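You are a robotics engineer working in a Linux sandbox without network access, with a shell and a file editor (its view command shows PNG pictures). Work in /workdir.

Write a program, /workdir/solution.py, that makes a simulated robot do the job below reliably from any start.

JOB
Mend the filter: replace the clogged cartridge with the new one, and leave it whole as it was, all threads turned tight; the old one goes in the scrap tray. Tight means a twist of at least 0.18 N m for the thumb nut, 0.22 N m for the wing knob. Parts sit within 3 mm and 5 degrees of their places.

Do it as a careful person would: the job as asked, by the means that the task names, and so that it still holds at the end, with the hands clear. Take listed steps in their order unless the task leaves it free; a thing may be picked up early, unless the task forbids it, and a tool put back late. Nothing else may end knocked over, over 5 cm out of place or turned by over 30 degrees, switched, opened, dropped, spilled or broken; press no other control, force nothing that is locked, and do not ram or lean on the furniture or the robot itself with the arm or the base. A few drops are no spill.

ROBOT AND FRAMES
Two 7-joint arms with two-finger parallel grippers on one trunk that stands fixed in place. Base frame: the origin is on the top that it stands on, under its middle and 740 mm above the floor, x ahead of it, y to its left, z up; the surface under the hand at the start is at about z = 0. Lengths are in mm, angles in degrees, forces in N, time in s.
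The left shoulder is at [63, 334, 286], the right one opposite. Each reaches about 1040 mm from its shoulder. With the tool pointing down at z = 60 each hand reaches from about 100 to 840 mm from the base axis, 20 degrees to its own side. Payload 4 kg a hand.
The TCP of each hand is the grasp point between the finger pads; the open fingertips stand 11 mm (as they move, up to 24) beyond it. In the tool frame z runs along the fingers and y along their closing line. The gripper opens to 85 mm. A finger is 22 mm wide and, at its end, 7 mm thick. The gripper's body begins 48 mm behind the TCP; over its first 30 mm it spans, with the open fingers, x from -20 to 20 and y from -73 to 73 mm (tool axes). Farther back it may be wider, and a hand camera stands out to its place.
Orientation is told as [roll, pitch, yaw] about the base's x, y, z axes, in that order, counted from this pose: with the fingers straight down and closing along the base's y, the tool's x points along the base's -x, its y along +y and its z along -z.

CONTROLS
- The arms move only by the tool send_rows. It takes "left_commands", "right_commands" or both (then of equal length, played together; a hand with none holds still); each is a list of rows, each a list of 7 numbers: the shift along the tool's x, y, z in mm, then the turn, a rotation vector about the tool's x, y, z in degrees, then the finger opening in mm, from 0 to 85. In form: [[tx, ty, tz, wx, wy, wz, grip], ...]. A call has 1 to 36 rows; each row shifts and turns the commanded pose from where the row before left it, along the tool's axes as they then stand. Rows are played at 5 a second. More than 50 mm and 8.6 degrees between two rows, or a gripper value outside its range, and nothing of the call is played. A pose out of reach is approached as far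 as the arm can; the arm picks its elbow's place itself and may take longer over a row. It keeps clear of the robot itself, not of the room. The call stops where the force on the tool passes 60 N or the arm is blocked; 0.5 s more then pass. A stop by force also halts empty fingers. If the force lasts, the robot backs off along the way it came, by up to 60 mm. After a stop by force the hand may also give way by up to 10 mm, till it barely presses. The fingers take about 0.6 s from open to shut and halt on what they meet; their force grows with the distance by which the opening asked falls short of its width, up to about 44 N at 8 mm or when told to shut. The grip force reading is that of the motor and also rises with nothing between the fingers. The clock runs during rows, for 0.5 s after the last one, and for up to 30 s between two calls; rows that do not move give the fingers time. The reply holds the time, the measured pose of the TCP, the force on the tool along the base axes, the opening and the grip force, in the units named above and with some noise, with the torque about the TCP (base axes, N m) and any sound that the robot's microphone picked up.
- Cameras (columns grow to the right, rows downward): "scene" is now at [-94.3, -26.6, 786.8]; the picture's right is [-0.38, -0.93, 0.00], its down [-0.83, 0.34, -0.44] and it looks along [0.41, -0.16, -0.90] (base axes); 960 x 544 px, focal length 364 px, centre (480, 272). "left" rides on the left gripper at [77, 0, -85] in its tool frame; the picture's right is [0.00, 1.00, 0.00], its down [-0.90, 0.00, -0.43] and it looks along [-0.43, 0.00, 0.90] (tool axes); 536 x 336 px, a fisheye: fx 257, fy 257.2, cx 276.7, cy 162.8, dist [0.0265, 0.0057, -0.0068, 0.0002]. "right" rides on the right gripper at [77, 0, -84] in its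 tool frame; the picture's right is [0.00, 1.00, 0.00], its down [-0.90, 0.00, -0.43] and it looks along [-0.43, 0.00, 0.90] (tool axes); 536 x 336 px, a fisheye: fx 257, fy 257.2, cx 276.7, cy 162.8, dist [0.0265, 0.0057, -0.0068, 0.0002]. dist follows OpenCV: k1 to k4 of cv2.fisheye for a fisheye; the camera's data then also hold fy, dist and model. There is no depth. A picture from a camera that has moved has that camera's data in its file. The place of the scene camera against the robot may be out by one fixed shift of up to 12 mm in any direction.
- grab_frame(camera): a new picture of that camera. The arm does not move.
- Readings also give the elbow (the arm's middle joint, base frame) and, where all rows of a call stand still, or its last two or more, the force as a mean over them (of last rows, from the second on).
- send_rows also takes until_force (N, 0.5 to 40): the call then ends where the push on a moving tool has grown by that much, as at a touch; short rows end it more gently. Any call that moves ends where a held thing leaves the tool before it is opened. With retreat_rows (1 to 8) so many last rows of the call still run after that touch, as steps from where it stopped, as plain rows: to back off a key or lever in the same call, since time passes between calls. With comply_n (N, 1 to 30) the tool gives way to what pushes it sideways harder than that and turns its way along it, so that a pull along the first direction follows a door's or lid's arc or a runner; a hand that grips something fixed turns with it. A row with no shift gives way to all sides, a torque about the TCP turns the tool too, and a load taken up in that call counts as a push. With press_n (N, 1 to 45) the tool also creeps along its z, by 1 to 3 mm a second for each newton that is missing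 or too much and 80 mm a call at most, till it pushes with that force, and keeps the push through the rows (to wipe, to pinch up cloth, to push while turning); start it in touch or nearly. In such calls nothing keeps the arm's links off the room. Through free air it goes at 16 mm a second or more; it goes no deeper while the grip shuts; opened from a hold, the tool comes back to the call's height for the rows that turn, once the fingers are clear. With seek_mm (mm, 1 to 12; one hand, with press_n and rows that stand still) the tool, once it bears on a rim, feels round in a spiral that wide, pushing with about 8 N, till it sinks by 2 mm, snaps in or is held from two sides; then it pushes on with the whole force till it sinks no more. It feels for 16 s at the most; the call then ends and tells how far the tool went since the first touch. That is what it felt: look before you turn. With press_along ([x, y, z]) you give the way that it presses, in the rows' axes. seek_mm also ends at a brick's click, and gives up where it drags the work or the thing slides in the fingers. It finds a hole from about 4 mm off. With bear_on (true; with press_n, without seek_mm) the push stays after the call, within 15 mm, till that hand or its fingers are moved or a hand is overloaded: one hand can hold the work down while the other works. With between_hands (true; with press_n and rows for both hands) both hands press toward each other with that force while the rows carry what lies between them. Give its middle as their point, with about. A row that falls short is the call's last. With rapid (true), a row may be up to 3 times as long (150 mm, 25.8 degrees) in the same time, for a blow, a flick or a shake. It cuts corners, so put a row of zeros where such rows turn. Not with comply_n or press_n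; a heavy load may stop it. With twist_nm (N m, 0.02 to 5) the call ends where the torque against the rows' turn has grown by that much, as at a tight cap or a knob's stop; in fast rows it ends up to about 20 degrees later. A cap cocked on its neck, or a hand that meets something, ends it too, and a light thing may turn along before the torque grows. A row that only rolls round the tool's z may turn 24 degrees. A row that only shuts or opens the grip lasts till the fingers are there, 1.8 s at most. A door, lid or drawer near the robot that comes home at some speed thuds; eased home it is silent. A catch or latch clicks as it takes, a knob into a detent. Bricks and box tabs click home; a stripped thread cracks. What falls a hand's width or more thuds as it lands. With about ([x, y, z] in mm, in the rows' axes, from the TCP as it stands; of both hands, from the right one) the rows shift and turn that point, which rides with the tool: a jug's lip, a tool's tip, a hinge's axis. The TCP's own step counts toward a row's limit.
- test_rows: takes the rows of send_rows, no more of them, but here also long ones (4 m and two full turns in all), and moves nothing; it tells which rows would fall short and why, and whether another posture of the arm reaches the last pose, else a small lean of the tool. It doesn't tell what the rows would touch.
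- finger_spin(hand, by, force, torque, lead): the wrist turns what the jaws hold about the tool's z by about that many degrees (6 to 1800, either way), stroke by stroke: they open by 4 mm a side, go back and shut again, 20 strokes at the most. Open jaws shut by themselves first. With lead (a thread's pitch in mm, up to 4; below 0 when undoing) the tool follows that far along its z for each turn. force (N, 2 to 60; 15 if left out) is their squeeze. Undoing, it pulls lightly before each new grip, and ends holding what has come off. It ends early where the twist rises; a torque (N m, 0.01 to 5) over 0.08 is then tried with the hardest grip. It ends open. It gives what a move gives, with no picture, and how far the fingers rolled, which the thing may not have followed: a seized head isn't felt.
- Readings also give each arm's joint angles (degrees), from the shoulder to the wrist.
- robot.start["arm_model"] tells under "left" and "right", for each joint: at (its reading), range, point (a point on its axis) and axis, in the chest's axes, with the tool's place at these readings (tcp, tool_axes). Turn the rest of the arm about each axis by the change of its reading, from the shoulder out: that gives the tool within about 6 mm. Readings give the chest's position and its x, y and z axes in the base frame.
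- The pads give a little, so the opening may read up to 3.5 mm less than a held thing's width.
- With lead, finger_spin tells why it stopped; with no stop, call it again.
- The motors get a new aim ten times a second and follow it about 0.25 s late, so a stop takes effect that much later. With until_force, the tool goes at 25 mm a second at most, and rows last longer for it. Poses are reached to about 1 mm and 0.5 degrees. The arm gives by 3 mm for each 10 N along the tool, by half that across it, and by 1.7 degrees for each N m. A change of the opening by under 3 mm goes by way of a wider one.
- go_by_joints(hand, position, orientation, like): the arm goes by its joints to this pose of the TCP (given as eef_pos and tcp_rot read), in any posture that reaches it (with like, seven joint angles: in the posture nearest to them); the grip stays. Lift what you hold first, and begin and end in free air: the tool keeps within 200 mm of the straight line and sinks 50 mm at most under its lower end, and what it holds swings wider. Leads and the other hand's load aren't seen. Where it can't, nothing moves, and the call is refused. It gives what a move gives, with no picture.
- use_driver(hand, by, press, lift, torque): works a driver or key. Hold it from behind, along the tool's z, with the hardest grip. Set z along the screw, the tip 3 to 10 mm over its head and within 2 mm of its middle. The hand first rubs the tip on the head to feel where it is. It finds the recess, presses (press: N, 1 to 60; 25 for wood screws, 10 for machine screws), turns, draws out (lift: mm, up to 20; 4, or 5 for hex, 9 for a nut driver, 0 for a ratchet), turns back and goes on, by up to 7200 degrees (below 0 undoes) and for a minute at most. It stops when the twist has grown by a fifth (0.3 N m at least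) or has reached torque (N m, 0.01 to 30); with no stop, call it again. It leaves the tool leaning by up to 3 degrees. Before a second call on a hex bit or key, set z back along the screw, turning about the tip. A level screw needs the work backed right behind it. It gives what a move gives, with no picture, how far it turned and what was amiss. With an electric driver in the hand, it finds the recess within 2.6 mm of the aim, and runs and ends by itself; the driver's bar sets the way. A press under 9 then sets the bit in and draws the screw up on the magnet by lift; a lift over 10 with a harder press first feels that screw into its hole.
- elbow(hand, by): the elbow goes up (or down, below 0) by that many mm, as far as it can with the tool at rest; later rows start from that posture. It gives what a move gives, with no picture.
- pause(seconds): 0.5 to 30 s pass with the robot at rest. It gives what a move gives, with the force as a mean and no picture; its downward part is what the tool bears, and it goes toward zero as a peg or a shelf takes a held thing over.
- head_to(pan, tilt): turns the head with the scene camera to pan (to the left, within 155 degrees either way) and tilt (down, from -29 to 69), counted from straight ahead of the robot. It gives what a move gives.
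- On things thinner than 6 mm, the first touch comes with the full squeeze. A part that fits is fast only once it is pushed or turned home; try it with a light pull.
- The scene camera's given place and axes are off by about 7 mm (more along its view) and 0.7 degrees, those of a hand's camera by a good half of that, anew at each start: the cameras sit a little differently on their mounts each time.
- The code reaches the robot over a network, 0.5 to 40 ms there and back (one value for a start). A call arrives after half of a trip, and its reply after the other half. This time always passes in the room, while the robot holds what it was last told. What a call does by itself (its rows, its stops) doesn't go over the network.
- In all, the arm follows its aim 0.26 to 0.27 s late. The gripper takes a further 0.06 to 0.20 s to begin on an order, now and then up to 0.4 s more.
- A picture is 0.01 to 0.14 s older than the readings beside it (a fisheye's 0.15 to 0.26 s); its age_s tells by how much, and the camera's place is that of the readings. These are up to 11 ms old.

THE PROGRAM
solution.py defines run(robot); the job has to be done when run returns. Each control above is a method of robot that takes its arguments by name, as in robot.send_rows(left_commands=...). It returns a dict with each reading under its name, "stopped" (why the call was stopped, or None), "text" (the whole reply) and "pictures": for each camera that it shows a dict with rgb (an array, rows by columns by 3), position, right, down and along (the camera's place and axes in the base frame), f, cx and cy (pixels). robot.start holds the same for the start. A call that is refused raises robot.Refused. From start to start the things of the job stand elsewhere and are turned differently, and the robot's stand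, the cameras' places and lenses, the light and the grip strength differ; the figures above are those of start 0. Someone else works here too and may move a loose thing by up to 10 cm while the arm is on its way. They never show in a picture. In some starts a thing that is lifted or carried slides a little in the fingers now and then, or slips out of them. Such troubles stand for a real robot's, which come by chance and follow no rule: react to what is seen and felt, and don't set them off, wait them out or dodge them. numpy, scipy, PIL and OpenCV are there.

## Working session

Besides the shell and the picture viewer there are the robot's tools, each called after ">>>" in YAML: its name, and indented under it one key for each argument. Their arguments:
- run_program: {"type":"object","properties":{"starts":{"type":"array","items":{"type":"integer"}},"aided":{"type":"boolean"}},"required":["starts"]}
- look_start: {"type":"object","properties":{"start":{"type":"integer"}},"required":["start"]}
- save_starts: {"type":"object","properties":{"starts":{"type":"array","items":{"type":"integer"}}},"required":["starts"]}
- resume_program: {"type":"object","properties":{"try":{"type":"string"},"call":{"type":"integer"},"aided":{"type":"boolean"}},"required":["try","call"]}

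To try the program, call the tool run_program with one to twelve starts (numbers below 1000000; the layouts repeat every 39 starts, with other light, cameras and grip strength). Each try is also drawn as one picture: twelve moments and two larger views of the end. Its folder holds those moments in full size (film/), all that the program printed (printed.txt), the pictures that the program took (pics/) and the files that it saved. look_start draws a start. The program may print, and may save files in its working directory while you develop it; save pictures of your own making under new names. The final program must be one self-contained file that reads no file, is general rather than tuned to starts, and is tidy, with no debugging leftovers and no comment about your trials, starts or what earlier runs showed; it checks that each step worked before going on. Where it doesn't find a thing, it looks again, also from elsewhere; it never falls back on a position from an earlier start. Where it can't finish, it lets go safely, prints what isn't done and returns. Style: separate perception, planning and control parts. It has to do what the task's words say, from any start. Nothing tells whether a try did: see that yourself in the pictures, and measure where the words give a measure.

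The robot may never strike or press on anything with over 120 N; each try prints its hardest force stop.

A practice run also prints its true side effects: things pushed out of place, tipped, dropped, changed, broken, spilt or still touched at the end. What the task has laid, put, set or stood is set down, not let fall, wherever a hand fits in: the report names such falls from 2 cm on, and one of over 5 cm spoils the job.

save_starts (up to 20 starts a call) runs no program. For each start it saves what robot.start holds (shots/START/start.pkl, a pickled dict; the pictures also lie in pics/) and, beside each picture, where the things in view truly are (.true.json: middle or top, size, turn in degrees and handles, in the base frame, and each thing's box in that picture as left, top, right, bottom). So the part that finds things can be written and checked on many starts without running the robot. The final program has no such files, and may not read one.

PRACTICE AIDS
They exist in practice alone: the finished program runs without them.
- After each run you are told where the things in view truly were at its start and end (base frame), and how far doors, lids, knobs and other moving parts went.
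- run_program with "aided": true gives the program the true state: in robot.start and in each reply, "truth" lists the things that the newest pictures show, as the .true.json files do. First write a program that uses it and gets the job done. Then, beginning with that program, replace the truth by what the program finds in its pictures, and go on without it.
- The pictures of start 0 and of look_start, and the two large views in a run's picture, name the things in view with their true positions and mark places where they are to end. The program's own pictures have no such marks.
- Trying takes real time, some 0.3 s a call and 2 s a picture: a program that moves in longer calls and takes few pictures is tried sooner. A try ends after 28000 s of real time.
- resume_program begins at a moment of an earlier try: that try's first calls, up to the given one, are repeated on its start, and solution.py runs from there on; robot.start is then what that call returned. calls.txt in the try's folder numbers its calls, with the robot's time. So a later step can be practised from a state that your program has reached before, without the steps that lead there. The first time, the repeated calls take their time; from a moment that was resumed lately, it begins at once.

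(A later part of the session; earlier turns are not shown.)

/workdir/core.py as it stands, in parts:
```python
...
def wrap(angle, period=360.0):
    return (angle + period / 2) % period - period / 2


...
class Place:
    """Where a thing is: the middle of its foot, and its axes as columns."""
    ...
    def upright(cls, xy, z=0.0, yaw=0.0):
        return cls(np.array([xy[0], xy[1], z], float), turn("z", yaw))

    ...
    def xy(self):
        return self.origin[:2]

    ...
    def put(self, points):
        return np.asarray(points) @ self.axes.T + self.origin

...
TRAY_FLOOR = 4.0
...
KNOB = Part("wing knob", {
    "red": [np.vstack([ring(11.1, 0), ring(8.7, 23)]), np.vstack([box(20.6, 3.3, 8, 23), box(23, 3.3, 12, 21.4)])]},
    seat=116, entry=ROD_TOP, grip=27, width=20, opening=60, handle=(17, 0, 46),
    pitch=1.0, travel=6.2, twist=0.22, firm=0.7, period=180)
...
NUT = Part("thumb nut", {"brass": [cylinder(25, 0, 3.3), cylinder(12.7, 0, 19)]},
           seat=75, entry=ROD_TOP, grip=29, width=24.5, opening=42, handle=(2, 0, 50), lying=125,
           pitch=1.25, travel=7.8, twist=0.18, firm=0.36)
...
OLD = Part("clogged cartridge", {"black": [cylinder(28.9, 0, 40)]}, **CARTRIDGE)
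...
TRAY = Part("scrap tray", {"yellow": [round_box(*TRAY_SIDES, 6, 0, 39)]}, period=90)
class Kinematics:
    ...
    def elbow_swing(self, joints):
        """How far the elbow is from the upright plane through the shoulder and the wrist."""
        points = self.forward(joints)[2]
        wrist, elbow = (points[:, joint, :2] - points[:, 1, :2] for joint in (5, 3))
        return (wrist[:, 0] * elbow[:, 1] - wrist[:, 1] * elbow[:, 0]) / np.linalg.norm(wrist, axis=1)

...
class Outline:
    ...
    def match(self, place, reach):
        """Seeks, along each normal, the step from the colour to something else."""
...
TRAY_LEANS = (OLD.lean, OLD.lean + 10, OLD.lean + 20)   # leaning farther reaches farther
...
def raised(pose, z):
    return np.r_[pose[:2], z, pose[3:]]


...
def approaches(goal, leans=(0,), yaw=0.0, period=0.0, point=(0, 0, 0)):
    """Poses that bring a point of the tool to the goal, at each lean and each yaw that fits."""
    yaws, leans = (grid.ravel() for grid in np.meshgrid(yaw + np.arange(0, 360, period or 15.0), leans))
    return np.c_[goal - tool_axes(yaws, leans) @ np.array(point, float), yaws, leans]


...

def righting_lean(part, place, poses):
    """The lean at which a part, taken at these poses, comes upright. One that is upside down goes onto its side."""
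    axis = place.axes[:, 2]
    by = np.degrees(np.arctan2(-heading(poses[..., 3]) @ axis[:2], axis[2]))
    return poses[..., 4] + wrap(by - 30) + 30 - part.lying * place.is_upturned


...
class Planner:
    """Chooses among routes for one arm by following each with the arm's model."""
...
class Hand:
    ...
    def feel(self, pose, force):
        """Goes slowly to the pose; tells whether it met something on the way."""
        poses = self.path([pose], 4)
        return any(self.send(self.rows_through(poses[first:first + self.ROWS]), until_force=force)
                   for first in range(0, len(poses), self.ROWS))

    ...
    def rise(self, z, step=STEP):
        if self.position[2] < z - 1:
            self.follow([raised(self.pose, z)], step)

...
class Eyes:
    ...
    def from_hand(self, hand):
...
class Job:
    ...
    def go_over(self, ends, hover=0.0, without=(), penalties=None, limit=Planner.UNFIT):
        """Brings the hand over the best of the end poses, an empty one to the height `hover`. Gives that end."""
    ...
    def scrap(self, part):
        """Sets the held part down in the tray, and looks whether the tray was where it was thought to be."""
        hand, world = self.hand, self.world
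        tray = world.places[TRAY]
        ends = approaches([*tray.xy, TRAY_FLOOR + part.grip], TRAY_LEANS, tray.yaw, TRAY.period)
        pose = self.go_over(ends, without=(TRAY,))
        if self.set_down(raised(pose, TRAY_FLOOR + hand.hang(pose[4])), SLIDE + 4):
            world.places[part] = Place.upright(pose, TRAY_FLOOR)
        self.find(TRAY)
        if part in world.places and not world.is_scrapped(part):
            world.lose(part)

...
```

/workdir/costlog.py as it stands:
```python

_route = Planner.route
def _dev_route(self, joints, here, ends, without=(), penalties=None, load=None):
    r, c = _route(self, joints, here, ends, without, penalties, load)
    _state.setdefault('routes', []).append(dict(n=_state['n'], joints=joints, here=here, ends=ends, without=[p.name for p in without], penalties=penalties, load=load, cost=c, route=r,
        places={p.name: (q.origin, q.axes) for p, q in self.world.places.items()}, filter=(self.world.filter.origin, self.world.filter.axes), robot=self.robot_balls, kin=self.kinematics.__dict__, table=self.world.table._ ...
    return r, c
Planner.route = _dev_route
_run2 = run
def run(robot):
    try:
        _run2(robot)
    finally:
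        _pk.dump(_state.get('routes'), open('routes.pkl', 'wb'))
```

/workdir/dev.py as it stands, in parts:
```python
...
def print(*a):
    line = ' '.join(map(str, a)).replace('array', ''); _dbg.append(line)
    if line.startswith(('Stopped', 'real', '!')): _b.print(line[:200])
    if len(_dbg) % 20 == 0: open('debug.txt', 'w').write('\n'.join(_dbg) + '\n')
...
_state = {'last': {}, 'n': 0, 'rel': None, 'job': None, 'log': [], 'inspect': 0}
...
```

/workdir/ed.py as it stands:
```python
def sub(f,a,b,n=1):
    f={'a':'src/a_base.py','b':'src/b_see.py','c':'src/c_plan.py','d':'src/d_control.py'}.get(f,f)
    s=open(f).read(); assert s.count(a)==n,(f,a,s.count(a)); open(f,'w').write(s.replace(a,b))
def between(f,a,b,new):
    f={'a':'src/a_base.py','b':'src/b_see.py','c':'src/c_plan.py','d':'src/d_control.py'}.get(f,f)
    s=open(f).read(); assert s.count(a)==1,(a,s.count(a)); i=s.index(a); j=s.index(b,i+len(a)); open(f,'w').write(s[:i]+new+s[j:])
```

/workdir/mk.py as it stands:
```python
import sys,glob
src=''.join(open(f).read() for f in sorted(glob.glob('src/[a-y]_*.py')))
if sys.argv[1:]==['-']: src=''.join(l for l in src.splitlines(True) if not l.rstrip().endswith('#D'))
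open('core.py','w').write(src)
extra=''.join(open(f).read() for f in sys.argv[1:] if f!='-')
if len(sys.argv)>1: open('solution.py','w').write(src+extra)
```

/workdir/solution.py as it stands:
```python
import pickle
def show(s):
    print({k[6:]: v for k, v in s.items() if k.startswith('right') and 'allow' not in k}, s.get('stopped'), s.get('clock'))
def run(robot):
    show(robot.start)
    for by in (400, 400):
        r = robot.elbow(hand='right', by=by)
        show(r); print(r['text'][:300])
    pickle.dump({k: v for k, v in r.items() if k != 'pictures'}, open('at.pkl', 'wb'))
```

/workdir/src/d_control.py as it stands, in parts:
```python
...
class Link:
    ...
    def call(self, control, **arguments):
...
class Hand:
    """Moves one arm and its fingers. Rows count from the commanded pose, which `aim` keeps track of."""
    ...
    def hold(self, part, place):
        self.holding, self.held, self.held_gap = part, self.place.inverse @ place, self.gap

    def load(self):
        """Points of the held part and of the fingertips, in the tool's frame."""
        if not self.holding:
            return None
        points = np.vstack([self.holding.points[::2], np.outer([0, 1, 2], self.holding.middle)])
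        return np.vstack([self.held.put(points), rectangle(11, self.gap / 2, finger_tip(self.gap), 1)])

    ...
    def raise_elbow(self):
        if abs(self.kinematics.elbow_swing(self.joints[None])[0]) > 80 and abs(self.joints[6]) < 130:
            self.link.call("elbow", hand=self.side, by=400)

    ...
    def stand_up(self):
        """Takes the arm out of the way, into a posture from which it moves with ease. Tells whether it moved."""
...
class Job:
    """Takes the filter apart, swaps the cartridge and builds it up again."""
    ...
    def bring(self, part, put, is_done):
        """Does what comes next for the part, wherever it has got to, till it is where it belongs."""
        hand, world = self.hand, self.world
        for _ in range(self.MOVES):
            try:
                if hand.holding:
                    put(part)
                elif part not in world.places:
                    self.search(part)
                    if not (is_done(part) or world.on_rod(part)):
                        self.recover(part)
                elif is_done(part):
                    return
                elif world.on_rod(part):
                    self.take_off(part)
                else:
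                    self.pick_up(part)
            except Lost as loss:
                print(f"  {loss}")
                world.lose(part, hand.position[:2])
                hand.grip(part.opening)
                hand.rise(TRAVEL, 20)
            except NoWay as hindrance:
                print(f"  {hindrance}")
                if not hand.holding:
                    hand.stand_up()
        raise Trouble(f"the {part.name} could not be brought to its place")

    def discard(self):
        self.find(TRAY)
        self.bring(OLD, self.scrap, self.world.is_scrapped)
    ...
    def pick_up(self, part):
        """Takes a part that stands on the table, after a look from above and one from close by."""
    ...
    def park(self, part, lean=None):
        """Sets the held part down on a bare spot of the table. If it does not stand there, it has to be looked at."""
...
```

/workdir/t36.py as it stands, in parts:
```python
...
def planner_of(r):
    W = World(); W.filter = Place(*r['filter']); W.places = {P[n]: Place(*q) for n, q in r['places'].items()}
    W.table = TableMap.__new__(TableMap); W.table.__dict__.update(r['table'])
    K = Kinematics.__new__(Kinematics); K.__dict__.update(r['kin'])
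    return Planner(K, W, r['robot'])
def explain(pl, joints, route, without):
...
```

>>> resume_program:
  try: "047_start3018"
  call: 148

```text
start 3018: the program ran to its end; ended at 380 s after 2 calls; force stops 0; side effects: filter old is still touched; picture: runs/050_start3018/film.png
truly, at the start (base frame, mm): new cartridge middle [202.0, -28.0, 20.0], turned -132.0 degrees; filter bowl middle [115.0, 150.0, 72.0], turned -90.0 degrees; thumb nut middle [115.0, 150.0, 84.0], turned -90.0 degrees; wing knob middle [115.0, 150.0, 128.0], turned -90.0 degrees; clogged cartridge middle [115.0, 150.0, 55.0], turned -90.0 degrees; scrap tray top [170.0, -170.0, 4.0], turned -90.0 degrees; leaflet middle [424.0, 239.0, 133.0], turned -87.0 degrees; scrap tray middle [170.0, -170.0, 20.0], turned -90.0 degrees
truly, at the end (base frame, mm): new cartridge middle [202.0, -28.0, 20.0], turned -132.0 degrees; filter bowl middle [340.0, -121.0, 44.0], turned -106.0 degrees; thumb nut middle [238.0, 105.0, 10.0], turned 39.0 degrees; wing knob middle [226.0, 280.0, 12.0], turned 7.0 degrees; clogged cartridge middle [115.0, 150.0, 86.0], turned -90.0 degrees; scrap tray top [170.0, -170.0, 4.0], turned -90.0 degrees; leaflet middle [424.0, 239.0, 133.0], turned -87.0 degrees; scrap tray middle [170.0, -170.0, 20.0], turned -90.0 degrees
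{'eef_pos': [115.5, 149.8, 94.2], 'tcp_rot': [0.3, 34.8, -44.5], 'contact_force': [1.1, 0.2, 0.1], 'wrist_torque': [-0.02, -0.02, 0.01], 'finger_gap': 54.5, 'gripper_force': 26.1, 'joint angles': [103.9, 53.2, 64.9, 117.0, -88.4, 80.4, 141.4], 'elbow': [-12.8, 4.3, 529.7]} None 376.6
{'eef_pos': [115.3, 149.7, 94.3], 'tcp_rot': [0.3, 34.8, -44.5], 'contact_force': [0.2, 0.1, 0.0], 'wrist_torque': [0.01, 0.01, -0.01], 'finger_gap': 54.5, 'gripper_force': 25.7, 'joint angles': [77.4, 37.2, 20.4, 116.1, -75.0, 47.3, 136.5], 'elbow': [120.8, -82.5, 620.6], 'hand out of reach, approached as far as the arm can': 'row 1'} None 378.8
clock: 378.8
left_eef_pos: [479.8, 328.4, 648.4]
left_tcp_rot: [-0.1, 40.3, 179.9]
left_contact_force: [0.1, 0.7, 0.2]
left_wrist_torque: [-0.01, 0.02, 0.06]
left_finger_gap: 84.9
left_gripper_force: 0.0
left_joint angles: [-4.3, -5.1, -3.6, 60.3, -0.7, 84.6, 0.5]
left_elbow: [20.1, 332.2, 703.2]
ri
{'eef_pos': [115.6, 149.7, 94.2], 'tcp_rot': [0.3, 34.8, -44.5], 'contact_force': [0.4, -0.1, -0.6], 'wrist_torque': [0.01, -0.03, -0.02], 'finger_gap': 54.5, 'gripper_force': 25.6, 'joint angles': [64.3, 36.2, 1.9, 115.6, -67.7, 37.2, 131.6], 'elbow': [174.6, -106.0, 625.7], 'hand out of reach, approached as far as the arm can': 'row 1'} None 380.2
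clock: 380.2
left_eef_pos: [479.8, 328.4, 648.3]
left_tcp_rot: [-0.1, 40.3, 179.9]
left_contact_force: [0.6, 0.2, -1.0]
left_wrist_torque: [-0.02, 0.01, 0.0]
left_finger_gap: 84.9
left_gripper_force: 0.0
left_joint angles: [-4.3, -5.1, -3.6, 60.3, -0.7, 84.6, 0.5]
left_elbow: [20.1, 332.2, 703.2]
ri
```

```bash
cd /workdir && grep -n -A4 "def raise_elbow" src_v*/d_control.py; grep -n "raise_elbow" src_v*/d_control.py; python3 - <<'EOF'
import glob,re
# costs of carries in all debug logs
import numpy as np
cs=[]
for f in sorted(glob.glob('runs/0[3-4]*/debug.txt')):
    for l in open(f):
        m=re.match(r'  route to (\[.*?\]) cost (\d+) \[',l)
        if m: cs.append((int(m[2]),f,m[1]))
c=np.array([x[0] for x in cs]); print(len(c), np.percentile(c,[50,75,90,95,99,100]))
for x in sorted(cs)[-25:]: print(x)
EOF
```

```text
src_v1/d_control.py:135:    def raise_elbow(self):
src_v1/d_control.py-136-        if abs(self.kinematics.elbow_swing(self.joints[None])[0]) > 80 and abs(self.joints[6]) < 130:
src_v1/d_control.py-137-            self.link.call("elbow", hand=self.side, by=400)
src_v1/d_control.py-138-
src_v1/d_control.py-139-
--
src_v2/d_control.py:138:    def raise_elbow(self):
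src_v2/d_control.py-139-        if abs(self.kinematics.elbow_swing(self.joints[None])[0]) > 80 and abs(self.joints[6]) < 130:
src_v2/d_control.py-140-            self.link.call("elbow", hand=self.side, by=400)
src_v2/d_control.py-141-
src_v2/d_control.py-142-
--
src_v3/d_control.py:148:    def raise_elbow(self):
src_v3/d_control.py-149-        if abs(self.kinematics.elbow_swing(self.joints[None])[0]) > 80 and abs(self.joints[6]) < 130:
src_v3/d_control.py-150-            self.link.call("elbow", hand=self.side, by=400)
src_v3/d_control.py-151-
src_v3/d_control.py-152-    def rise(self, z, step=STEP):
--
src_v4/d_control.py:150:    def raise_elbow(self):
src_v4/d_control.py-151-        if abs(self.kinematics.elbow_swing(self.joints[None])[0]) > 80 and abs(self.joints[6]) < 130:
src_v4/d_control.py-152-            self.link.call("elbow", hand=self.side, by=400)
src_v4/d_control.py-153-
src_v4/d_control.py-154-    def rise(self, z, step=STEP):
src_v1/d_control.py:135:    def raise_elbow(self):
src_v1/d_control.py:209:        hand.raise_elbow()
src_v2/d_control.py:138:    def raise_elbow(self):
src_v2/d_control.py:249:        hand.raise_elbow()
src_v3/d_control.py:148:    def raise_elbow(self):
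src_v3/d_control.py:274:            hand.raise_elbow()
src_v4/d_control.py:150:    def raise_elbow(self):
src_v4/d_control.py:279:            hand.raise_elbow()
802 [  45.5   116.75  334.7   597.7  1726.63 2724.  ]
(914, 'runs/042_start104/debug.txt', '[ 177. -233.   31.   84.   55.]')
(925, 'runs/042_start104/debug.txt', '[ 175. -233.   31.   -6.   35.]')
(929, 'runs/037_start47/debug.txt', '[127. 133.  63. -30.  80.]')
(1088, 'runs/042_start104/debug.txt', '[ 176. -234.   31.   84.   35.]')
(1149, 'runs/037_start41/debug.txt', '[ 171. -152.   50. -330.   88.]')
(1151, 'runs/042_start104/debug.txt', '[ 175. -233.   31.   -6.   55.]')
(1271, 'runs/042_start104/debug.txt', '[ 176. -234.   31.   -6.   35.]')
(1335, 'runs/039_start102/debug.txt', '[ 270. -220.   31. -180.   35.]')
(1399, 'runs/042_start104/debug.txt', '[ 176. -234.   31.   84.   35.]')
(1499, 'runs/037_start41/debug.txt', '[375. 404.  50. -75.  88.]')
(1528, 'runs/037_start47/debug.txt', '[367.  10.  50. -75.  88.]')
(1533, 'runs/042_start104/debug.txt', '[ 176. -234.   31.   -7.   55.]')
(1608, 'runs/042_start104/debug.txt', '[ 176. -234.   31.   83.   55.]')
(1677, 'runs/042_start104/debug.txt', '[ 176. -234.   31.   -6.   35.]')
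(1688, 'runs/035_start43/debug.txt', '[ 344.  165.  150. -286.  100.]')
(1690, 'runs/037_start52/debug.txt', '[ 403.  317.   50. -315.   88.]')
(1727, 'runs/042_start104/debug.txt', '[ 176. -233.   31.   83.   55.]')
(1786, 'runs/042_start104/debug.txt', '[ 176. -234.   31.   84.   35.]')
(1796, 'runs/037_start50/debug.txt', '[100. 163.  50.  15.  88.]')
(1965, 'runs/038_start81/debug.txt', '[ 222. -269.   31.   90.   35.]')
(2040, 'runs/035_start42/debug.txt', '[ 220. -269.   31.   90.   35.]')
(2099, 'runs/046_start2025/debug.txt', '[ 271. -220.   31.   90.   35.]')
(2284, 'runs/035_start40/debug.txt', '[ 421.  456.  150. -251.  100.]')
(2640, 'runs/037_start50/debug.txt', '[ 371. -123.   50. -255.   88.]')
(2724, 'runs/037_start47/debug.txt', '[283. 142.  50. -60.  88.]')
```

```bash
cd /workdir && cp -r src src_v5 && cat > e1.py <<'EOF'
from ed import *
sub('d', '''    def raise_elbow(self):
        if abs(self.kinematics.elbow_swing(self.joints[None])[0]) > 80 and abs(self.joints[6]) < 130:
            self.link.call("elbow", hand=self.side, by=400)
''', '''    def raise_elbow(self):
        """With the tool at rest, brings up an elbow that has swung aside. Tells whether it moved."""
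        swung = abs(self.kinematics.elbow_swing(self.joints[None])[0]) > 80
        if swung:
            self.link.call("elbow", hand=self.side, by=400)
        return swung
''')
sub('d', '''        if not hand.holding:
            hand.raise_elbow()
        route, cost = self.planner.route(hand.joints, hand.pose, ends, without, penalties, hand.load())
        if cost > Planner.RISKY and not hand.holding and hand.stand_up():
            route, cost = self.planner.route(hand.joints, hand.pose, ends, without, penalties)
''', '''        if not hand.holding and abs(hand.joints[6]) < 130:
            hand.raise_elbow()
        route, cost = self.planner.route(hand.joints, hand.pose, ends, without, penalties, hand.load())
        for new_posture in [hand.raise_elbow] * 2 if hand.holding else [hand.stand_up]:
            if cost > Planner.RISKY and new_posture():
                print(f"  new posture for cost {cost:.0f}")  #D
                route, cost = self.planner.route(hand.joints, hand.pose, ends, without, penalties, hand.load())
''')
sub('d', '''        hand, world = self.hand, self.world
        for _ in range(self.MOVES):
            try:
                if hand.holding:
                    put(part)
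''', '''        hand, world, hindered = self.hand, self.world, False
        for _ in range(self.MOVES):
            try:
                if hand.holding and hindered:
                    self.park(part)
                    hand.stand_up()
                elif hand.holding:
                    put(part)
''')
sub('d', '''                else:
                    self.pick_up(part)
            except Lost as loss:
''', '''                else:
                    self.pick_up(part)
                hindered = False
            except Lost as loss:
''')
sub('d', '''                print(f"  {hindrance}")
                if not hand.holding:
''', '''                print(f"  {hindrance}")
                hindered = not hindered
                if not hand.holding:
''')
sub('d', '''        """Does what comes next for the part, wherever it has got to, till it is where it belongs."""
''', '''        """Does what comes next for the part, wherever it has got to, till it is where it belongs.
        If the arm finds no way with it, it sets the part down, to take it anew in another posture."""
''')
EOF
python3 e1.py && cat > held.py <<'EOF'

RESUME = ('048_start3018', 4, 6)
_steps3 = Job.steps
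def _held_steps(self):
    steps = _steps3(self)
    W = self.world
    W.places[NUT] = Place.upright((238.5, 105.5)); W.places[KNOB] = Place.upright((226, 280), 0, 7)
    self.hand.opening = 0.0
    self.hand.hold(OLD, Place.upright(W.filter.xy, self.hand.position[2] - OLD.grip, 0)); del W.places[OLD]
    if NO_ELBOW:
        _re = Hand.raise_elbow
        Hand.raise_elbow = lambda h: False if h.holding else _re(h)
    return [(steps[0][0], lambda: self.bring(OLD, self.scrap, W.is_scrapped))] + steps[1:]
Job.steps = _held_steps
NO_ELBOW = False
EOF
python3 mk.py dev.py held.py; sed -n '/def bring/,/def discard/p' src/d_control.py
```

```text
    def bring(self, part, put, is_done):
        """Does what comes next for the part, wherever it has got to, till it is where it belongs.
        If the arm finds no way with it, it sets the part down, to take it anew in another posture."""
        hand, world, hindered = self.hand, self.world, False
        for _ in range(self.MOVES):
            try:
                if hand.holding and hindered:
                    self.park(part)
                    hand.stand_up()
                elif hand.holding:
                    put(part)
                elif part not in world.places:
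                    self.search(part)
                    if not (is_done(part) or world.on_rod(part)):
                        self.recover(part)
                elif is_done(part):
                    return
                elif world.on_rod(part):
                    self.take_off(part)
                else:
                    self.pick_up(part)
                hindered = False
            except Lost as loss:
                print(f"  {loss}")
                world.lose(part, hand.position[:2])
                hand.grip(part.opening)
                hand.rise(TRAVEL, 20)
            except NoWay as hindrance:
                print(f"  {hindrance}")
                hindered = not hindered
                if not hand.holding:
                    hand.stand_up()
        raise Trouble(f"the {part.name} could not be brought to its place")

    def discard(self):
```

>>> resume_program:
  try: "047_start3018"
  call: 148
  aided: true

```text
start 3018: the program ran to its end; ended at 436 s after 33 calls; force stops 0; side effects: none; picture: runs/051_start3018/film.png
truly, at the start (base frame, mm): new cartridge middle [202.0, -28.0, 20.0], turned -132.0 degrees; filter bowl middle [115.0, 150.0, 72.0], turned -90.0 degrees; thumb nut middle [115.0, 150.0, 84.0], turned -90.0 degrees; wing knob middle [115.0, 150.0, 128.0], turned -90.0 degrees; clogged cartridge middle [115.0, 150.0, 55.0], turned -90.0 degrees; scrap tray top [170.0, -170.0, 4.0], turned -90.0 degrees; leaflet middle [424.0, 239.0, 133.0], turned -87.0 degrees; scrap tray middle [170.0, -170.0, 20.0], turned -90.0 degrees
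truly, at the end (base frame, mm): new cartridge middle [115.0, 150.0, 55.0], turned -128.0 degrees; filter bowl middle [340.0, -121.0, 44.0], turned -106.0 degrees; thumb nut middle [238.0, 105.0, 10.0], turned 39.0 degrees; wing knob middle [226.0, 280.0, 12.0], turned 7.0 degrees; clogged cartridge middle [160.0, -175.0, 24.0], turned -45.0 degrees; scrap tray top [170.0, -170.0, 4.0], turned -90.0 degrees; leaflet middle [424.0, 239.0, 133.0], turned -87.0 degrees; scrap tray middle [170.0, -170.0, 20.0], turned -90.0 degrees
real time 83 calls 161 clock 435.5 slips 0 seeks 0
```

```bash
cd /workdir && cat runs/051_start3018/debug.txt | cut -c1-200; python3 - <<'EOF'
from ed import *
sub('d', 'hindered = not hindered', 'hindered = True')
EOF
sed -i 's/^NO_ELBOW = False/NO_ELBOW = True/' held.py; python3 mk.py dev.py held.py
```

```text
put the clogged cartridge in the scrap tray (377 s)
    [call 129 t=379.5] MOVED thumb nut: [-12.0, 172.0, 10.0] -> [238.0, 105.0, 10.0] tilt 0 yaw 39.0 [115.8 149.7  94.1]
    [call 129 t=379.5] in hand clogged cartridge: off [-0.5  1.   1. ] tilt 0 tcp z 94.1 gap 54.5
  new posture for cost 9762
  route to [ 163. -174.   31.   -0.   35.] cost 5685 [ 94. 196. 196. 196. 181. 105.  99. 110. 110. 110. 109. 109. 107. 105.  31.]
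    [call 131 t=389.5] in hand clogged cartridge: off [-1.6  0.4  5.7] tilt 4 tcp z 105.6 gap 54.5
  route to [ 355. -174.  251.    0.   35.] cost 73 
  find: scrap tray [ 169.6 -170.1] 0.96
fit the new cartridge (403 s)
    [state5 saved after call 138]
  route to [197. -31.  27. -49.  35.] cost 559 
  hand: new cartridge [(([202.7, -28.4]), 0.96), (([202.7, -28.4]), 0.96)]
  hand: new cartridge [(([202.3, -28.6]), 0.97), (([202.3, -28.6]), 0.97)]
  route to [116. 149.  61. -45.  35.] cost 65 [ 27.  82.  82.  88.  97.  97. 192. 192. 193. 193.  61.]
    [call 152 t=421.9] in hand new cartridge: off [ 0.9 -0.4  1. ] tilt 0 tcp z 82.8 gap 56.2
  new cartridge stops 0.3 over its place
real time 83 calls 161 clock 435.5 slips 0 seeks 0
```

>>> resume_program:
  try: "047_start3018"
  call: 148
  aided: true

```text
start 3018: the program ran to its end; ended at 509 s after 58 calls; force stops 0; side effects: none; picture: runs/052_start3018/film.png
truly, at the start (base frame, mm): new cartridge middle [202.0, -28.0, 20.0], turned -132.0 degrees; filter bowl middle [115.0, 150.0, 72.0], turned -90.0 degrees; thumb nut middle [115.0, 150.0, 84.0], turned -90.0 degrees; wing knob middle [115.0, 150.0, 128.0], turned -90.0 degrees; clogged cartridge middle [115.0, 150.0, 55.0], turned -90.0 degrees; scrap tray top [170.0, -170.0, 4.0], turned -90.0 degrees; leaflet middle [424.0, 239.0, 133.0], turned -87.0 degrees; scrap tray middle [170.0, -170.0, 20.0], turned -90.0 degrees
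truly, at the end (base frame, mm): new cartridge middle [115.0, 149.0, 55.0], turned -126.0 degrees; filter bowl middle [340.0, -121.0, 44.0], turned -106.0 degrees; thumb nut middle [238.0, 105.0, 10.0], turned 39.0 degrees; wing knob middle [226.0, 280.0, 12.0], turned 7.0 degrees; clogged cartridge middle [162.0, -173.0, 24.0], turned -15.0 degrees; scrap tray top [170.0, -170.0, 4.0], turned -90.0 degrees; leaflet middle [424.0, 239.0, 133.0], turned -87.0 degrees; scrap tray middle [170.0, -170.0, 20.0], turned -90.0 degrees
real time 185 calls 186 clock 509.4 slips 0 seeks 0
```

```bash
cd /workdir && cat runs/052_start3018/debug.txt | cut -c1-200; python3 mk.py; cat > t37.py <<'EOF'
from t36 import *
R = pickle.load(open('runs/048_start3018/routes.pkl', 'rb'))
r = [r for r in R if r['without'] == ['scrap tray'] and r['load'] is not None][0]
pl = planner_of(r)
pl.world.places[NUT] = Place.upright((238.5, 105.5))
here = np.r_[115.5, 149.8, 94.2, -44.5, 35]
for q in ([77.4, 37.2, 20.4, 116.1, -75.0, 47.3, 136.5], [64.3, 36.2, 1.9, 115.6, -67.7, 37.2, 131.6]):
    q = np.array(q)
    print('swing', pl.kinematics.elbow_swing(q[None]))
    route, cost = pl.route(q, here, r['ends'], (TRAY,), r['penalties'], r['load'])
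    print(cost); explain(pl, q, route, (TRAY,))
EOF
python3 t37.py
```

```text
put the clogged cartridge in the scrap tray (377 s)
  route to [ 163. -174.   31. -270.   55.] cost 9762 [ 94. 195. 195. 195. 158. 105. 113. 113. 113. 113. 111. 107. 110. 110.  31.]
  there is no safe way for the arm
  route to [145. 317.  27. -45.  35.] cost 1429 [ 94. 193. 193. 193. 193. 173. 155.  89.  89.  27.]
    [call 129 t=387.3] MOVED thumb nut: [-12.0, 172.0, 10.0] -> [238.0, 105.0, 10.0] tilt 0 yaw 39.0 [115.4 150.2 192.9]
    [call 129 t=387.3] in hand clogged cartridge: off [-0.9  0.3  1.7] tilt 1 tcp z 192.9 gap 54.5
    [call 130 send_rows] stopped=None heard=None ["right hand out of reach, approached as far as the arm can: row 19 (row 19: the arm would meet the robot's body; short by"]
    [call 130] right off aim 13.9 mm 0.3 deg, 21 rows, q [ 98.   62.8  60.1  85.3 -91.1  80.3 117.6]
    [call 131 send_rows] stopped=None heard=None ["right hand out of reach, approached as far as the arm can: row 1 (row 1: the arm would meet the robot's body; short by 7"]
    [call 131] right off aim 14.0 mm 0.2 deg, 2 rows, q [ 98.   62.8  60.2  85.3 -91.1  80.3 117.6]
    [call 132 send_rows] stopped=None heard=None ["right hand out of reach, approached as far as the arm can: row 1 (row 1: the arm would meet the robot's body; short by 7"]
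    [call 132] right off aim 14.0 mm 0.2 deg, 2 rows, q [ 98.   62.8  60.2  85.3 -91.1  80.3 117.6]
    [call 133 send_rows] stopped=None heard=None ["right hand out of reach, approached as far as the arm can: row 1 (row 1: the arm would meet the robot's body; short by 7"]
    [call 133] right off aim 14.0 mm 0.2 deg, 2 rows, q [ 98.   62.8  60.2  85.3 -91.1  80.3 117.6]
  the right arm fell short of its aim
  route to [241. 366.  27. -90.  35.] cost 1206 [88. 88. 86. 86. 86. 86. 86. 27.]
  route to [ 240.  366.   27. -120.   35.] cost 1079 
  hand: clogged cartridge [(([241.2, 364.7]), 1.0), (([241.2, 364.7]), 1.0)]
  hand: clogged cartridge [(([241.5, 364.7]), 1.0), (([241.5, 364.7]), 1.0)]
  route to [ 163. -174.   31.   -0.   35.] cost 758 [ 27.  85.  86.  91.  92.  93.  93. 126. 126. 126. 103.  96. 103. 111. 111. 111. 111. 110. 109. 107. 105. 103.  31.]
  route to [ 226. -283.  293.  -60.   20.] cost 203 
  find: scrap tray [ 170.2 -171.1] 0.98
fit the new cartridge (479 s)
    [state5 saved after call 168]
  route to [197. -31.  27. -49.  35.] cost 563 
  hand: new cartridge [(([202.4, -28.7]), 0.96), (([202.4, -28.7]), 0.96)]
  hand: new cartridge [(([202.6, -28.3]), 0.98), (([202.6, -28.3]), 0.98)]
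  route to [115. 149.  62. -45.  35.] cost 56 [ 27.  82.  82.  89.  98.  98. 193. 193. 193. 193.  62.]
    [call 180 t=497.6] in hand new cartridge: off [ 0.3 -0.2  0.5] tilt 0 tcp z 82.1 gap 56.1
  new cartridge stops -0.1 over its place
real time 185 calls 186 clock 509.4 slips 0 seeks 0
swing [59.6]
5439.761793057952
[120.  123.1 195.4 -40.8  29.2] q [ 83.8  23.4  27.2 110.2 -50.2  55.4 112.4] room 35.0 clear [66.] world 66.0 robot 104.0 (np.int64(1), np.int64(1)) swing [56.]
[124.5  96.4 195.4 -37.1  23.3] q [ 87.1  21.5  29.2 110.2 -41.8  55.8 108.7] room 35.0 clear [69.] world 69.0 robot 93.0 (np.int64(1), np.int64(1)) swing [56.]
[129.   69.7 180.9 -33.4  17.5] q [ 90.1  20.8  30.4 112.3 -35.4  53.6 107.5] room 33.0 clear [64.] world 67.0 robot 74.0 (np.int64(1), np.int64(1)) swing [57.]
[131.3  56.4 142.9 -31.6  14.6] q [ 90.2  23.8  29.3 116.1 -36.2  47.7 111.3] room 29.0 clear [35.] world 55.0 robot 45.0 (np.int64(1), np.int64(1)) swing [62.]
[133.5  43.  104.9 -29.8  11.7] q [ 90.   27.3  27.8 119.6 -37.9  41.4 115.4] room 25.0 clear [17.] world 59.0 robot 27.0 (np.int64(1), np.int64(1)) swing [65.]
[138.   16.3  98.  -26.1   5.8] q [ 95.   26.5  30.5 122.7 -31.7  38.1 112.6] room 22.0 clear [25.] world 68.0 robot 35.0 (np.int64(1), np.int64(1)) swing [70.]
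[142.5 -10.4 108.9 -22.4   0. ] q [102.6  23.6  35.5 125.3 -22.6  37.3 106.5] room 20.0 clear [45.] world 74.0 robot 55.0 (np.int64(1), np.int64(1)) swing [75.]
[147.  -37.  108.9 -18.7   5.8] q [ 91.3  20.6  30.4 129.4 -27.5  36.8 121.7] room 16.0 clear [57.] world 66.0 robot 67.0 (np.int64(8), np.int64(1)) swing [58.]
[151.5 -63.7 108.9 -15.   11.7] q [ 79.8  19.6  26.8 132.  -32.   39.2 137.5] room 13.0 clear [63.] world 63.0 robot 80.0 (np.int64(0), np.int64(1)) swing [49.]
[156.1 -90.4 108.9 -11.3  17.5] q [ 69.5  20.6  25.1 132.9 -34.3  44.  152. ] room 12.0 clear [63.] world 63.0 robot 89.0 (np.int64(0), np.int64(1)) swing [48.]
[ 160.6 -117.1  108.9   -7.6   23.3] q [ 60.7  23.   24.8 132.5 -34.1  49.7 163.9] room 11.0 clear [65.] world 65.0 robot 103.0 (np.int64(0), np.int64(1)) swing [52.]
[ 165.1 -143.8  106.8   -3.9   29.2] q [ 53.3  26.9  24.8 131.1 -32.3  55.3 173.6] room 1.0 clear [72.] world 72.0 robot 119.0 (np.int64(0), np.int64(1)) swing [58.]
[ 169.6 -170.5  104.4   -0.3   35. ] q [ 47.2  31.5  24.8 128.7 -29.2  60.4 181.1] room -6.0 clear [85.] world 85.0 robot 137.0 (np.int64(0), np.int64(1)) swing [66.]
[ 169.6 -170.5   67.7   -0.3   35. ] q [ 45.4  37.5  22.7 129.8 -33.3  54.6 185.9] room -11.0 clear [58.] world 58.0 robot 137.0 (np.int64(0), np.int64(1)) swing [69.]
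[ 169.6 -170.5   31.    -0.3   35. ] q [ 43.4  43.7  20.1 130.1 -37.7  49.2 190.5] room -16.0 clear [37.] world 37.0 robot 141.0 (np.int64(2), np.int64(1)) swing [68.]
swing [1.9]
2889.844538283018
[120.  123.1 195.4 -40.8  29.2] q [ 71.6  22.2  10.6 109.8 -44.2  50.4 106.9] room 35.0 clear [67.] world 67.0 robot 105.0 (np.int64(1), np.int64(1)) swing [20.]
[124.5  96.4 195.4 -37.1  23.3] q [ 74.8  20.3  12.7 109.8 -35.7  51.8 102.7] room 35.0 clear [69.] world 69.0 robot 93.0 (np.int64(1), np.int64(1)) swing [22.]
[129.   69.7 180.9 -33.4  17.5] q [ 77.7  19.6  13.9 111.8 -29.   50.3 100.9] room 33.0 clear [64.] world 67.0 robot 74.0 (np.int64(1), np.int64(1)) swing [24.]
[131.3  56.4 142.9 -31.6  14.6] q [ 78.3  22.5  13.4 115.7 -28.7  44.2 103.5] room 29.0 clear [35.] world 55.0 robot 45.0 (np.int64(1), np.int64(1)) swing [26.]
[133.5  43.  104.9 -29.8  11.7] q [ 78.8  25.9  12.6 119.2 -28.8  37.5 106.2] room 26.0 clear [17.] world 59.0 robot 27.0 (np.int64(1), np.int64(1)) swing [27.]
[138.   16.3  98.  -26.1   5.8] q [ 84.1  24.9  15.9 122.3 -22.   35.  102.5] room 23.0 clear [25.] world 68.0 robot 35.0 (np.int64(1), np.int64(1)) swing [34.]
[142.5 -10.4 108.9 -22.4   0. ] q [ 91.5  21.8  20.8 124.9 -13.1  35.3  96.3] room 20.0 clear [45.] world 74.0 robot 55.0 (np.int64(1), np.int64(1)) swing [41.]
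[147.  -37.  108.9 -18.7   5.8] q [ 79.5  19.4  15.3 129.  -19.4  34.4 112.6] room 16.0 clear [57.] world 66.0 robot 67.0 (np.int64(8), np.int64(1)) swing [27.]
[151.5 -63.7 108.9 -15.   11.7] q [ 67.5  18.7  11.2 131.5 -25.1  36.5 129.4] room 13.0 clear [63.] world 63.0 robot 80.0 (np.int64(0), np.int64(1)) swing [18.]
[156.1 -90.4 108.9 -11.3  17.5] q [ 57.   19.7   9.3 132.5 -28.3  40.8 144.4] room 12.0 clear [63.] world 63.0 robot 89.0 (np.int64(0), np.int64(1)) swing [15.]
[ 160.6 -117.1  108.9   -7.6   23.3] q [ 48.4  22.1   9.1 132.1 -28.6  46.3 156.4] room 13.0 clear [65.] world 65.0 robot 103.0 (np.int64(0), np.int64(1)) swing [16.]
[ 165.1 -143.8  106.8   -3.9   29.2] q [ 41.6  25.8   9.5 130.6 -26.9  51.7 165.9] room 9.0 clear [72.] world 72.0 robot 119.0 (np.int64(0), np.int64(1)) swing [19.]
[ 169.6 -170.5  104.4   -0.3   35. ] q [ 36.3  30.1  10.  128.3 -23.8  56.9 173. ] room 2.0 clear [85.] world 85.0 robot 137.0 (np.int64(0), np.int64(1)) swing [24.]
[ 169.6 -170.5   67.7   -0.3   35. ] q [ 35.2  36.2   8.7 129.4 -26.6  50.4 176.7] room -2.0 clear [58.] world 58.0 robot 137.0 (np.int64(0), np.int64(1)) swing [23.]
[ 169.6 -170.5   31.    -0.3   35. ] q [ 33.9  42.5   7.  129.7 -29.6  44.3 180.4] room -5.0 clear [37.] world 37.0 robot 141.0 (np.int64(2), np.int64(1)) swing [20.]
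```

```bash
cd /workdir && python3 - <<'EOF'
from ed import *
sub('d', '''        for new_posture in [hand.raise_elbow] * 2 if hand.holding else [hand.stand_up]:
            if cost > Planner.RISKY and new_posture():
                print(f"  new posture for cost {cost:.0f}")  #D
                route, cost = self.planner.route(hand.joints, hand.pose, ends, without, penalties, hand.load())
''', '''        if cost > Planner.RISKY and (hand.raise_elbow() if hand.holding else hand.stand_up()):
            print(f"  new posture for cost {cost:.0f}")  #D
            route, cost = self.planner.route(hand.joints, hand.pose, ends, without, penalties, hand.load())
''')
sub('d', '''        tray = world.places[TRAY]
        ends = approaches([*tray.xy, TRAY_FLOOR + part.grip], TRAY_LEANS, tray.yaw, TRAY.period)
        pose = self.go_over(ends, without=(TRAY,))
''', '''        ends, penalties = tray_approaches(part, world.places[TRAY])
        pose = self.go_over(ends, without=(TRAY,), penalties=penalties)
''')
sub('c', '''def righting_lean(part, place, poses):''', '''def tray_approaches(part, tray):
    """Poses that set a part down in the tray, and their penalties. Square to its walls the fingers have most room."""
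    poses = approaches([*tray.xy, TRAY_FLOOR + part.grip], TRAY_LEANS, tray.yaw)
    return poses, 8 * np.abs(poses[:, 4] - part.lean) + 10 * np.abs(wrap(poses[:, 3] - tray.yaw, TRAY.period))


def righting_lean(part, place, poses):''')
EOF
cat > diag.py <<'EOF'

# set the cartridge down in the tray and take it out again at many yaws and leans; watch the tray
_steps4 = Job.steps
def _diag_steps(self):
    steps = _steps4(self)
    W, hand = self.world, self.hand
    def go():
        self.bring(OLD, self.scrap, W.is_scrapped)
        tray = W.places[TRAY]
        for lean in (35, 55):
            for off in (-15, -30, -45, -60, -75):
                try:
                    W.places[OLD] = Place.upright(W.places[OLD].xy, 4.0)
                    hand.opening = 68.2
                    for t in _state['last'].values(): pass
                    c = _state['last']['clogged cartridge']['centre']
                    pose = self.go_over(np.array([[tray.xy[0], tray.xy[1], 27.0, tray.yaw + wrap(-tray.yaw, 90) + off, lean]]), 110, (TRAY, OLD))
                    met = hand.feel(raised(pose, 27.0), 3)
                    print('!', lean, off, 'met', met, hand.position, hand.force, _state['last']['scrap tray']['centre'], _state['last']['scrap tray']['yaw'])
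                    hand.rise(110, 20)
                    self.eyes.from_hand(hand)
                except Trouble as e:
                    print('!', lean, off, e)
    return [('diag', go)]
Job.steps = _diag_steps
EOF
sed -i 's/^NO_ELBOW = True/NO_ELBOW = False/' held.py; python3 mk.py dev.py held.py diag.py
```

```text
(no output)
```

>>> resume_program:
  try: "047_start3018"
  call: 148
  aided: true

```text
start 3018: the program ran to its end; ended at 569 s after 69 calls; force stops 0; side effects: none; picture: runs/053_start3018/film.png
truly, at the start (base frame, mm): new cartridge middle [202.0, -28.0, 20.0], turned -132.0 degrees; filter bowl middle [115.0, 150.0, 72.0], turned -90.0 degrees; thumb nut middle [115.0, 150.0, 84.0], turned -90.0 degrees; wing knob middle [115.0, 150.0, 128.0], turned -90.0 degrees; clogged cartridge middle [115.0, 150.0, 55.0], turned -90.0 degrees; scrap tray top [170.0, -170.0, 4.0], turned -90.0 degrees; leaflet middle [424.0, 239.0, 133.0], turned -87.0 degrees; scrap tray middle [170.0, -170.0, 20.0], turned -90.0 degrees
truly, at the end (base frame, mm): new cartridge middle [202.0, -28.0, 20.0], turned -132.0 degrees; filter bowl middle [340.0, -121.0, 44.0], turned -106.0 degrees; thumb nut middle [238.0, 105.0, 10.0], turned 39.0 degrees; wing knob middle [226.0, 280.0, 12.0], turned 7.0 degrees; clogged cartridge middle [163.0, -174.0, 24.0], turned 105.0 degrees; scrap tray top [170.0, -169.0, 4.0], turned -90.0 degrees; scrap tray middle [170.0, -169.0, 20.0], turned -90.0 degrees
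! 35 -15 met False [ 170.1 -168.9   27.3] [-0.1 -0.1  0. ] [170.0, -170.0, 20.0] -90.0
! 35 -30 met False [ 170.3 -168.    27.4] [ 0.3 -0.4  0.2] [170.0, -170.0, 20.0] -90.0
! 35 -45 met False [ 170.1 -168.9   27.3] [-0.1 -0.3  0.3] [170.0, -170.0, 20.0] -90.0
! 35 -60 met False [ 171.2 -170.1   27.4] [ 0.6 -0.7 -0.4] [170.0, -170.0, 20.0] -90.0
! 35 -75 met False [ 172.  -169.7   27.1] [ 0.2  0.1 -0.2] [170.0, -170.0, 20.0] -90.0
! 55 -15 met True [ 169.4 -170.4   33.8] [-0.2  0.2 -0.3] [170.0, -170.0, 20.0] -90.0
! 55 -30 met True [ 169.9 -170.1   33. ] [ 0.1 -0.4 -0.1] [170.0, -170.0, 20.0] -90.0
! 55 -45 there is no safe way for the arm
! 55 -60 met True [ 168.9 -170.2   32.1] [-0.4 -0.1 -0.5] [170.0, -170.0, 20.0] -90.0
! 55 -75 met False [ 169.4 -170.7   27.6] [1.3 0.2 0.2] [170.0, -169.0, 20.0] -90.0
real time 212 calls 197 clock 568.6 slips 0 seeks 0
```

```bash
cd /workdir && python3 mk.py dev.py costlog.py
```

```text
(no output)
```

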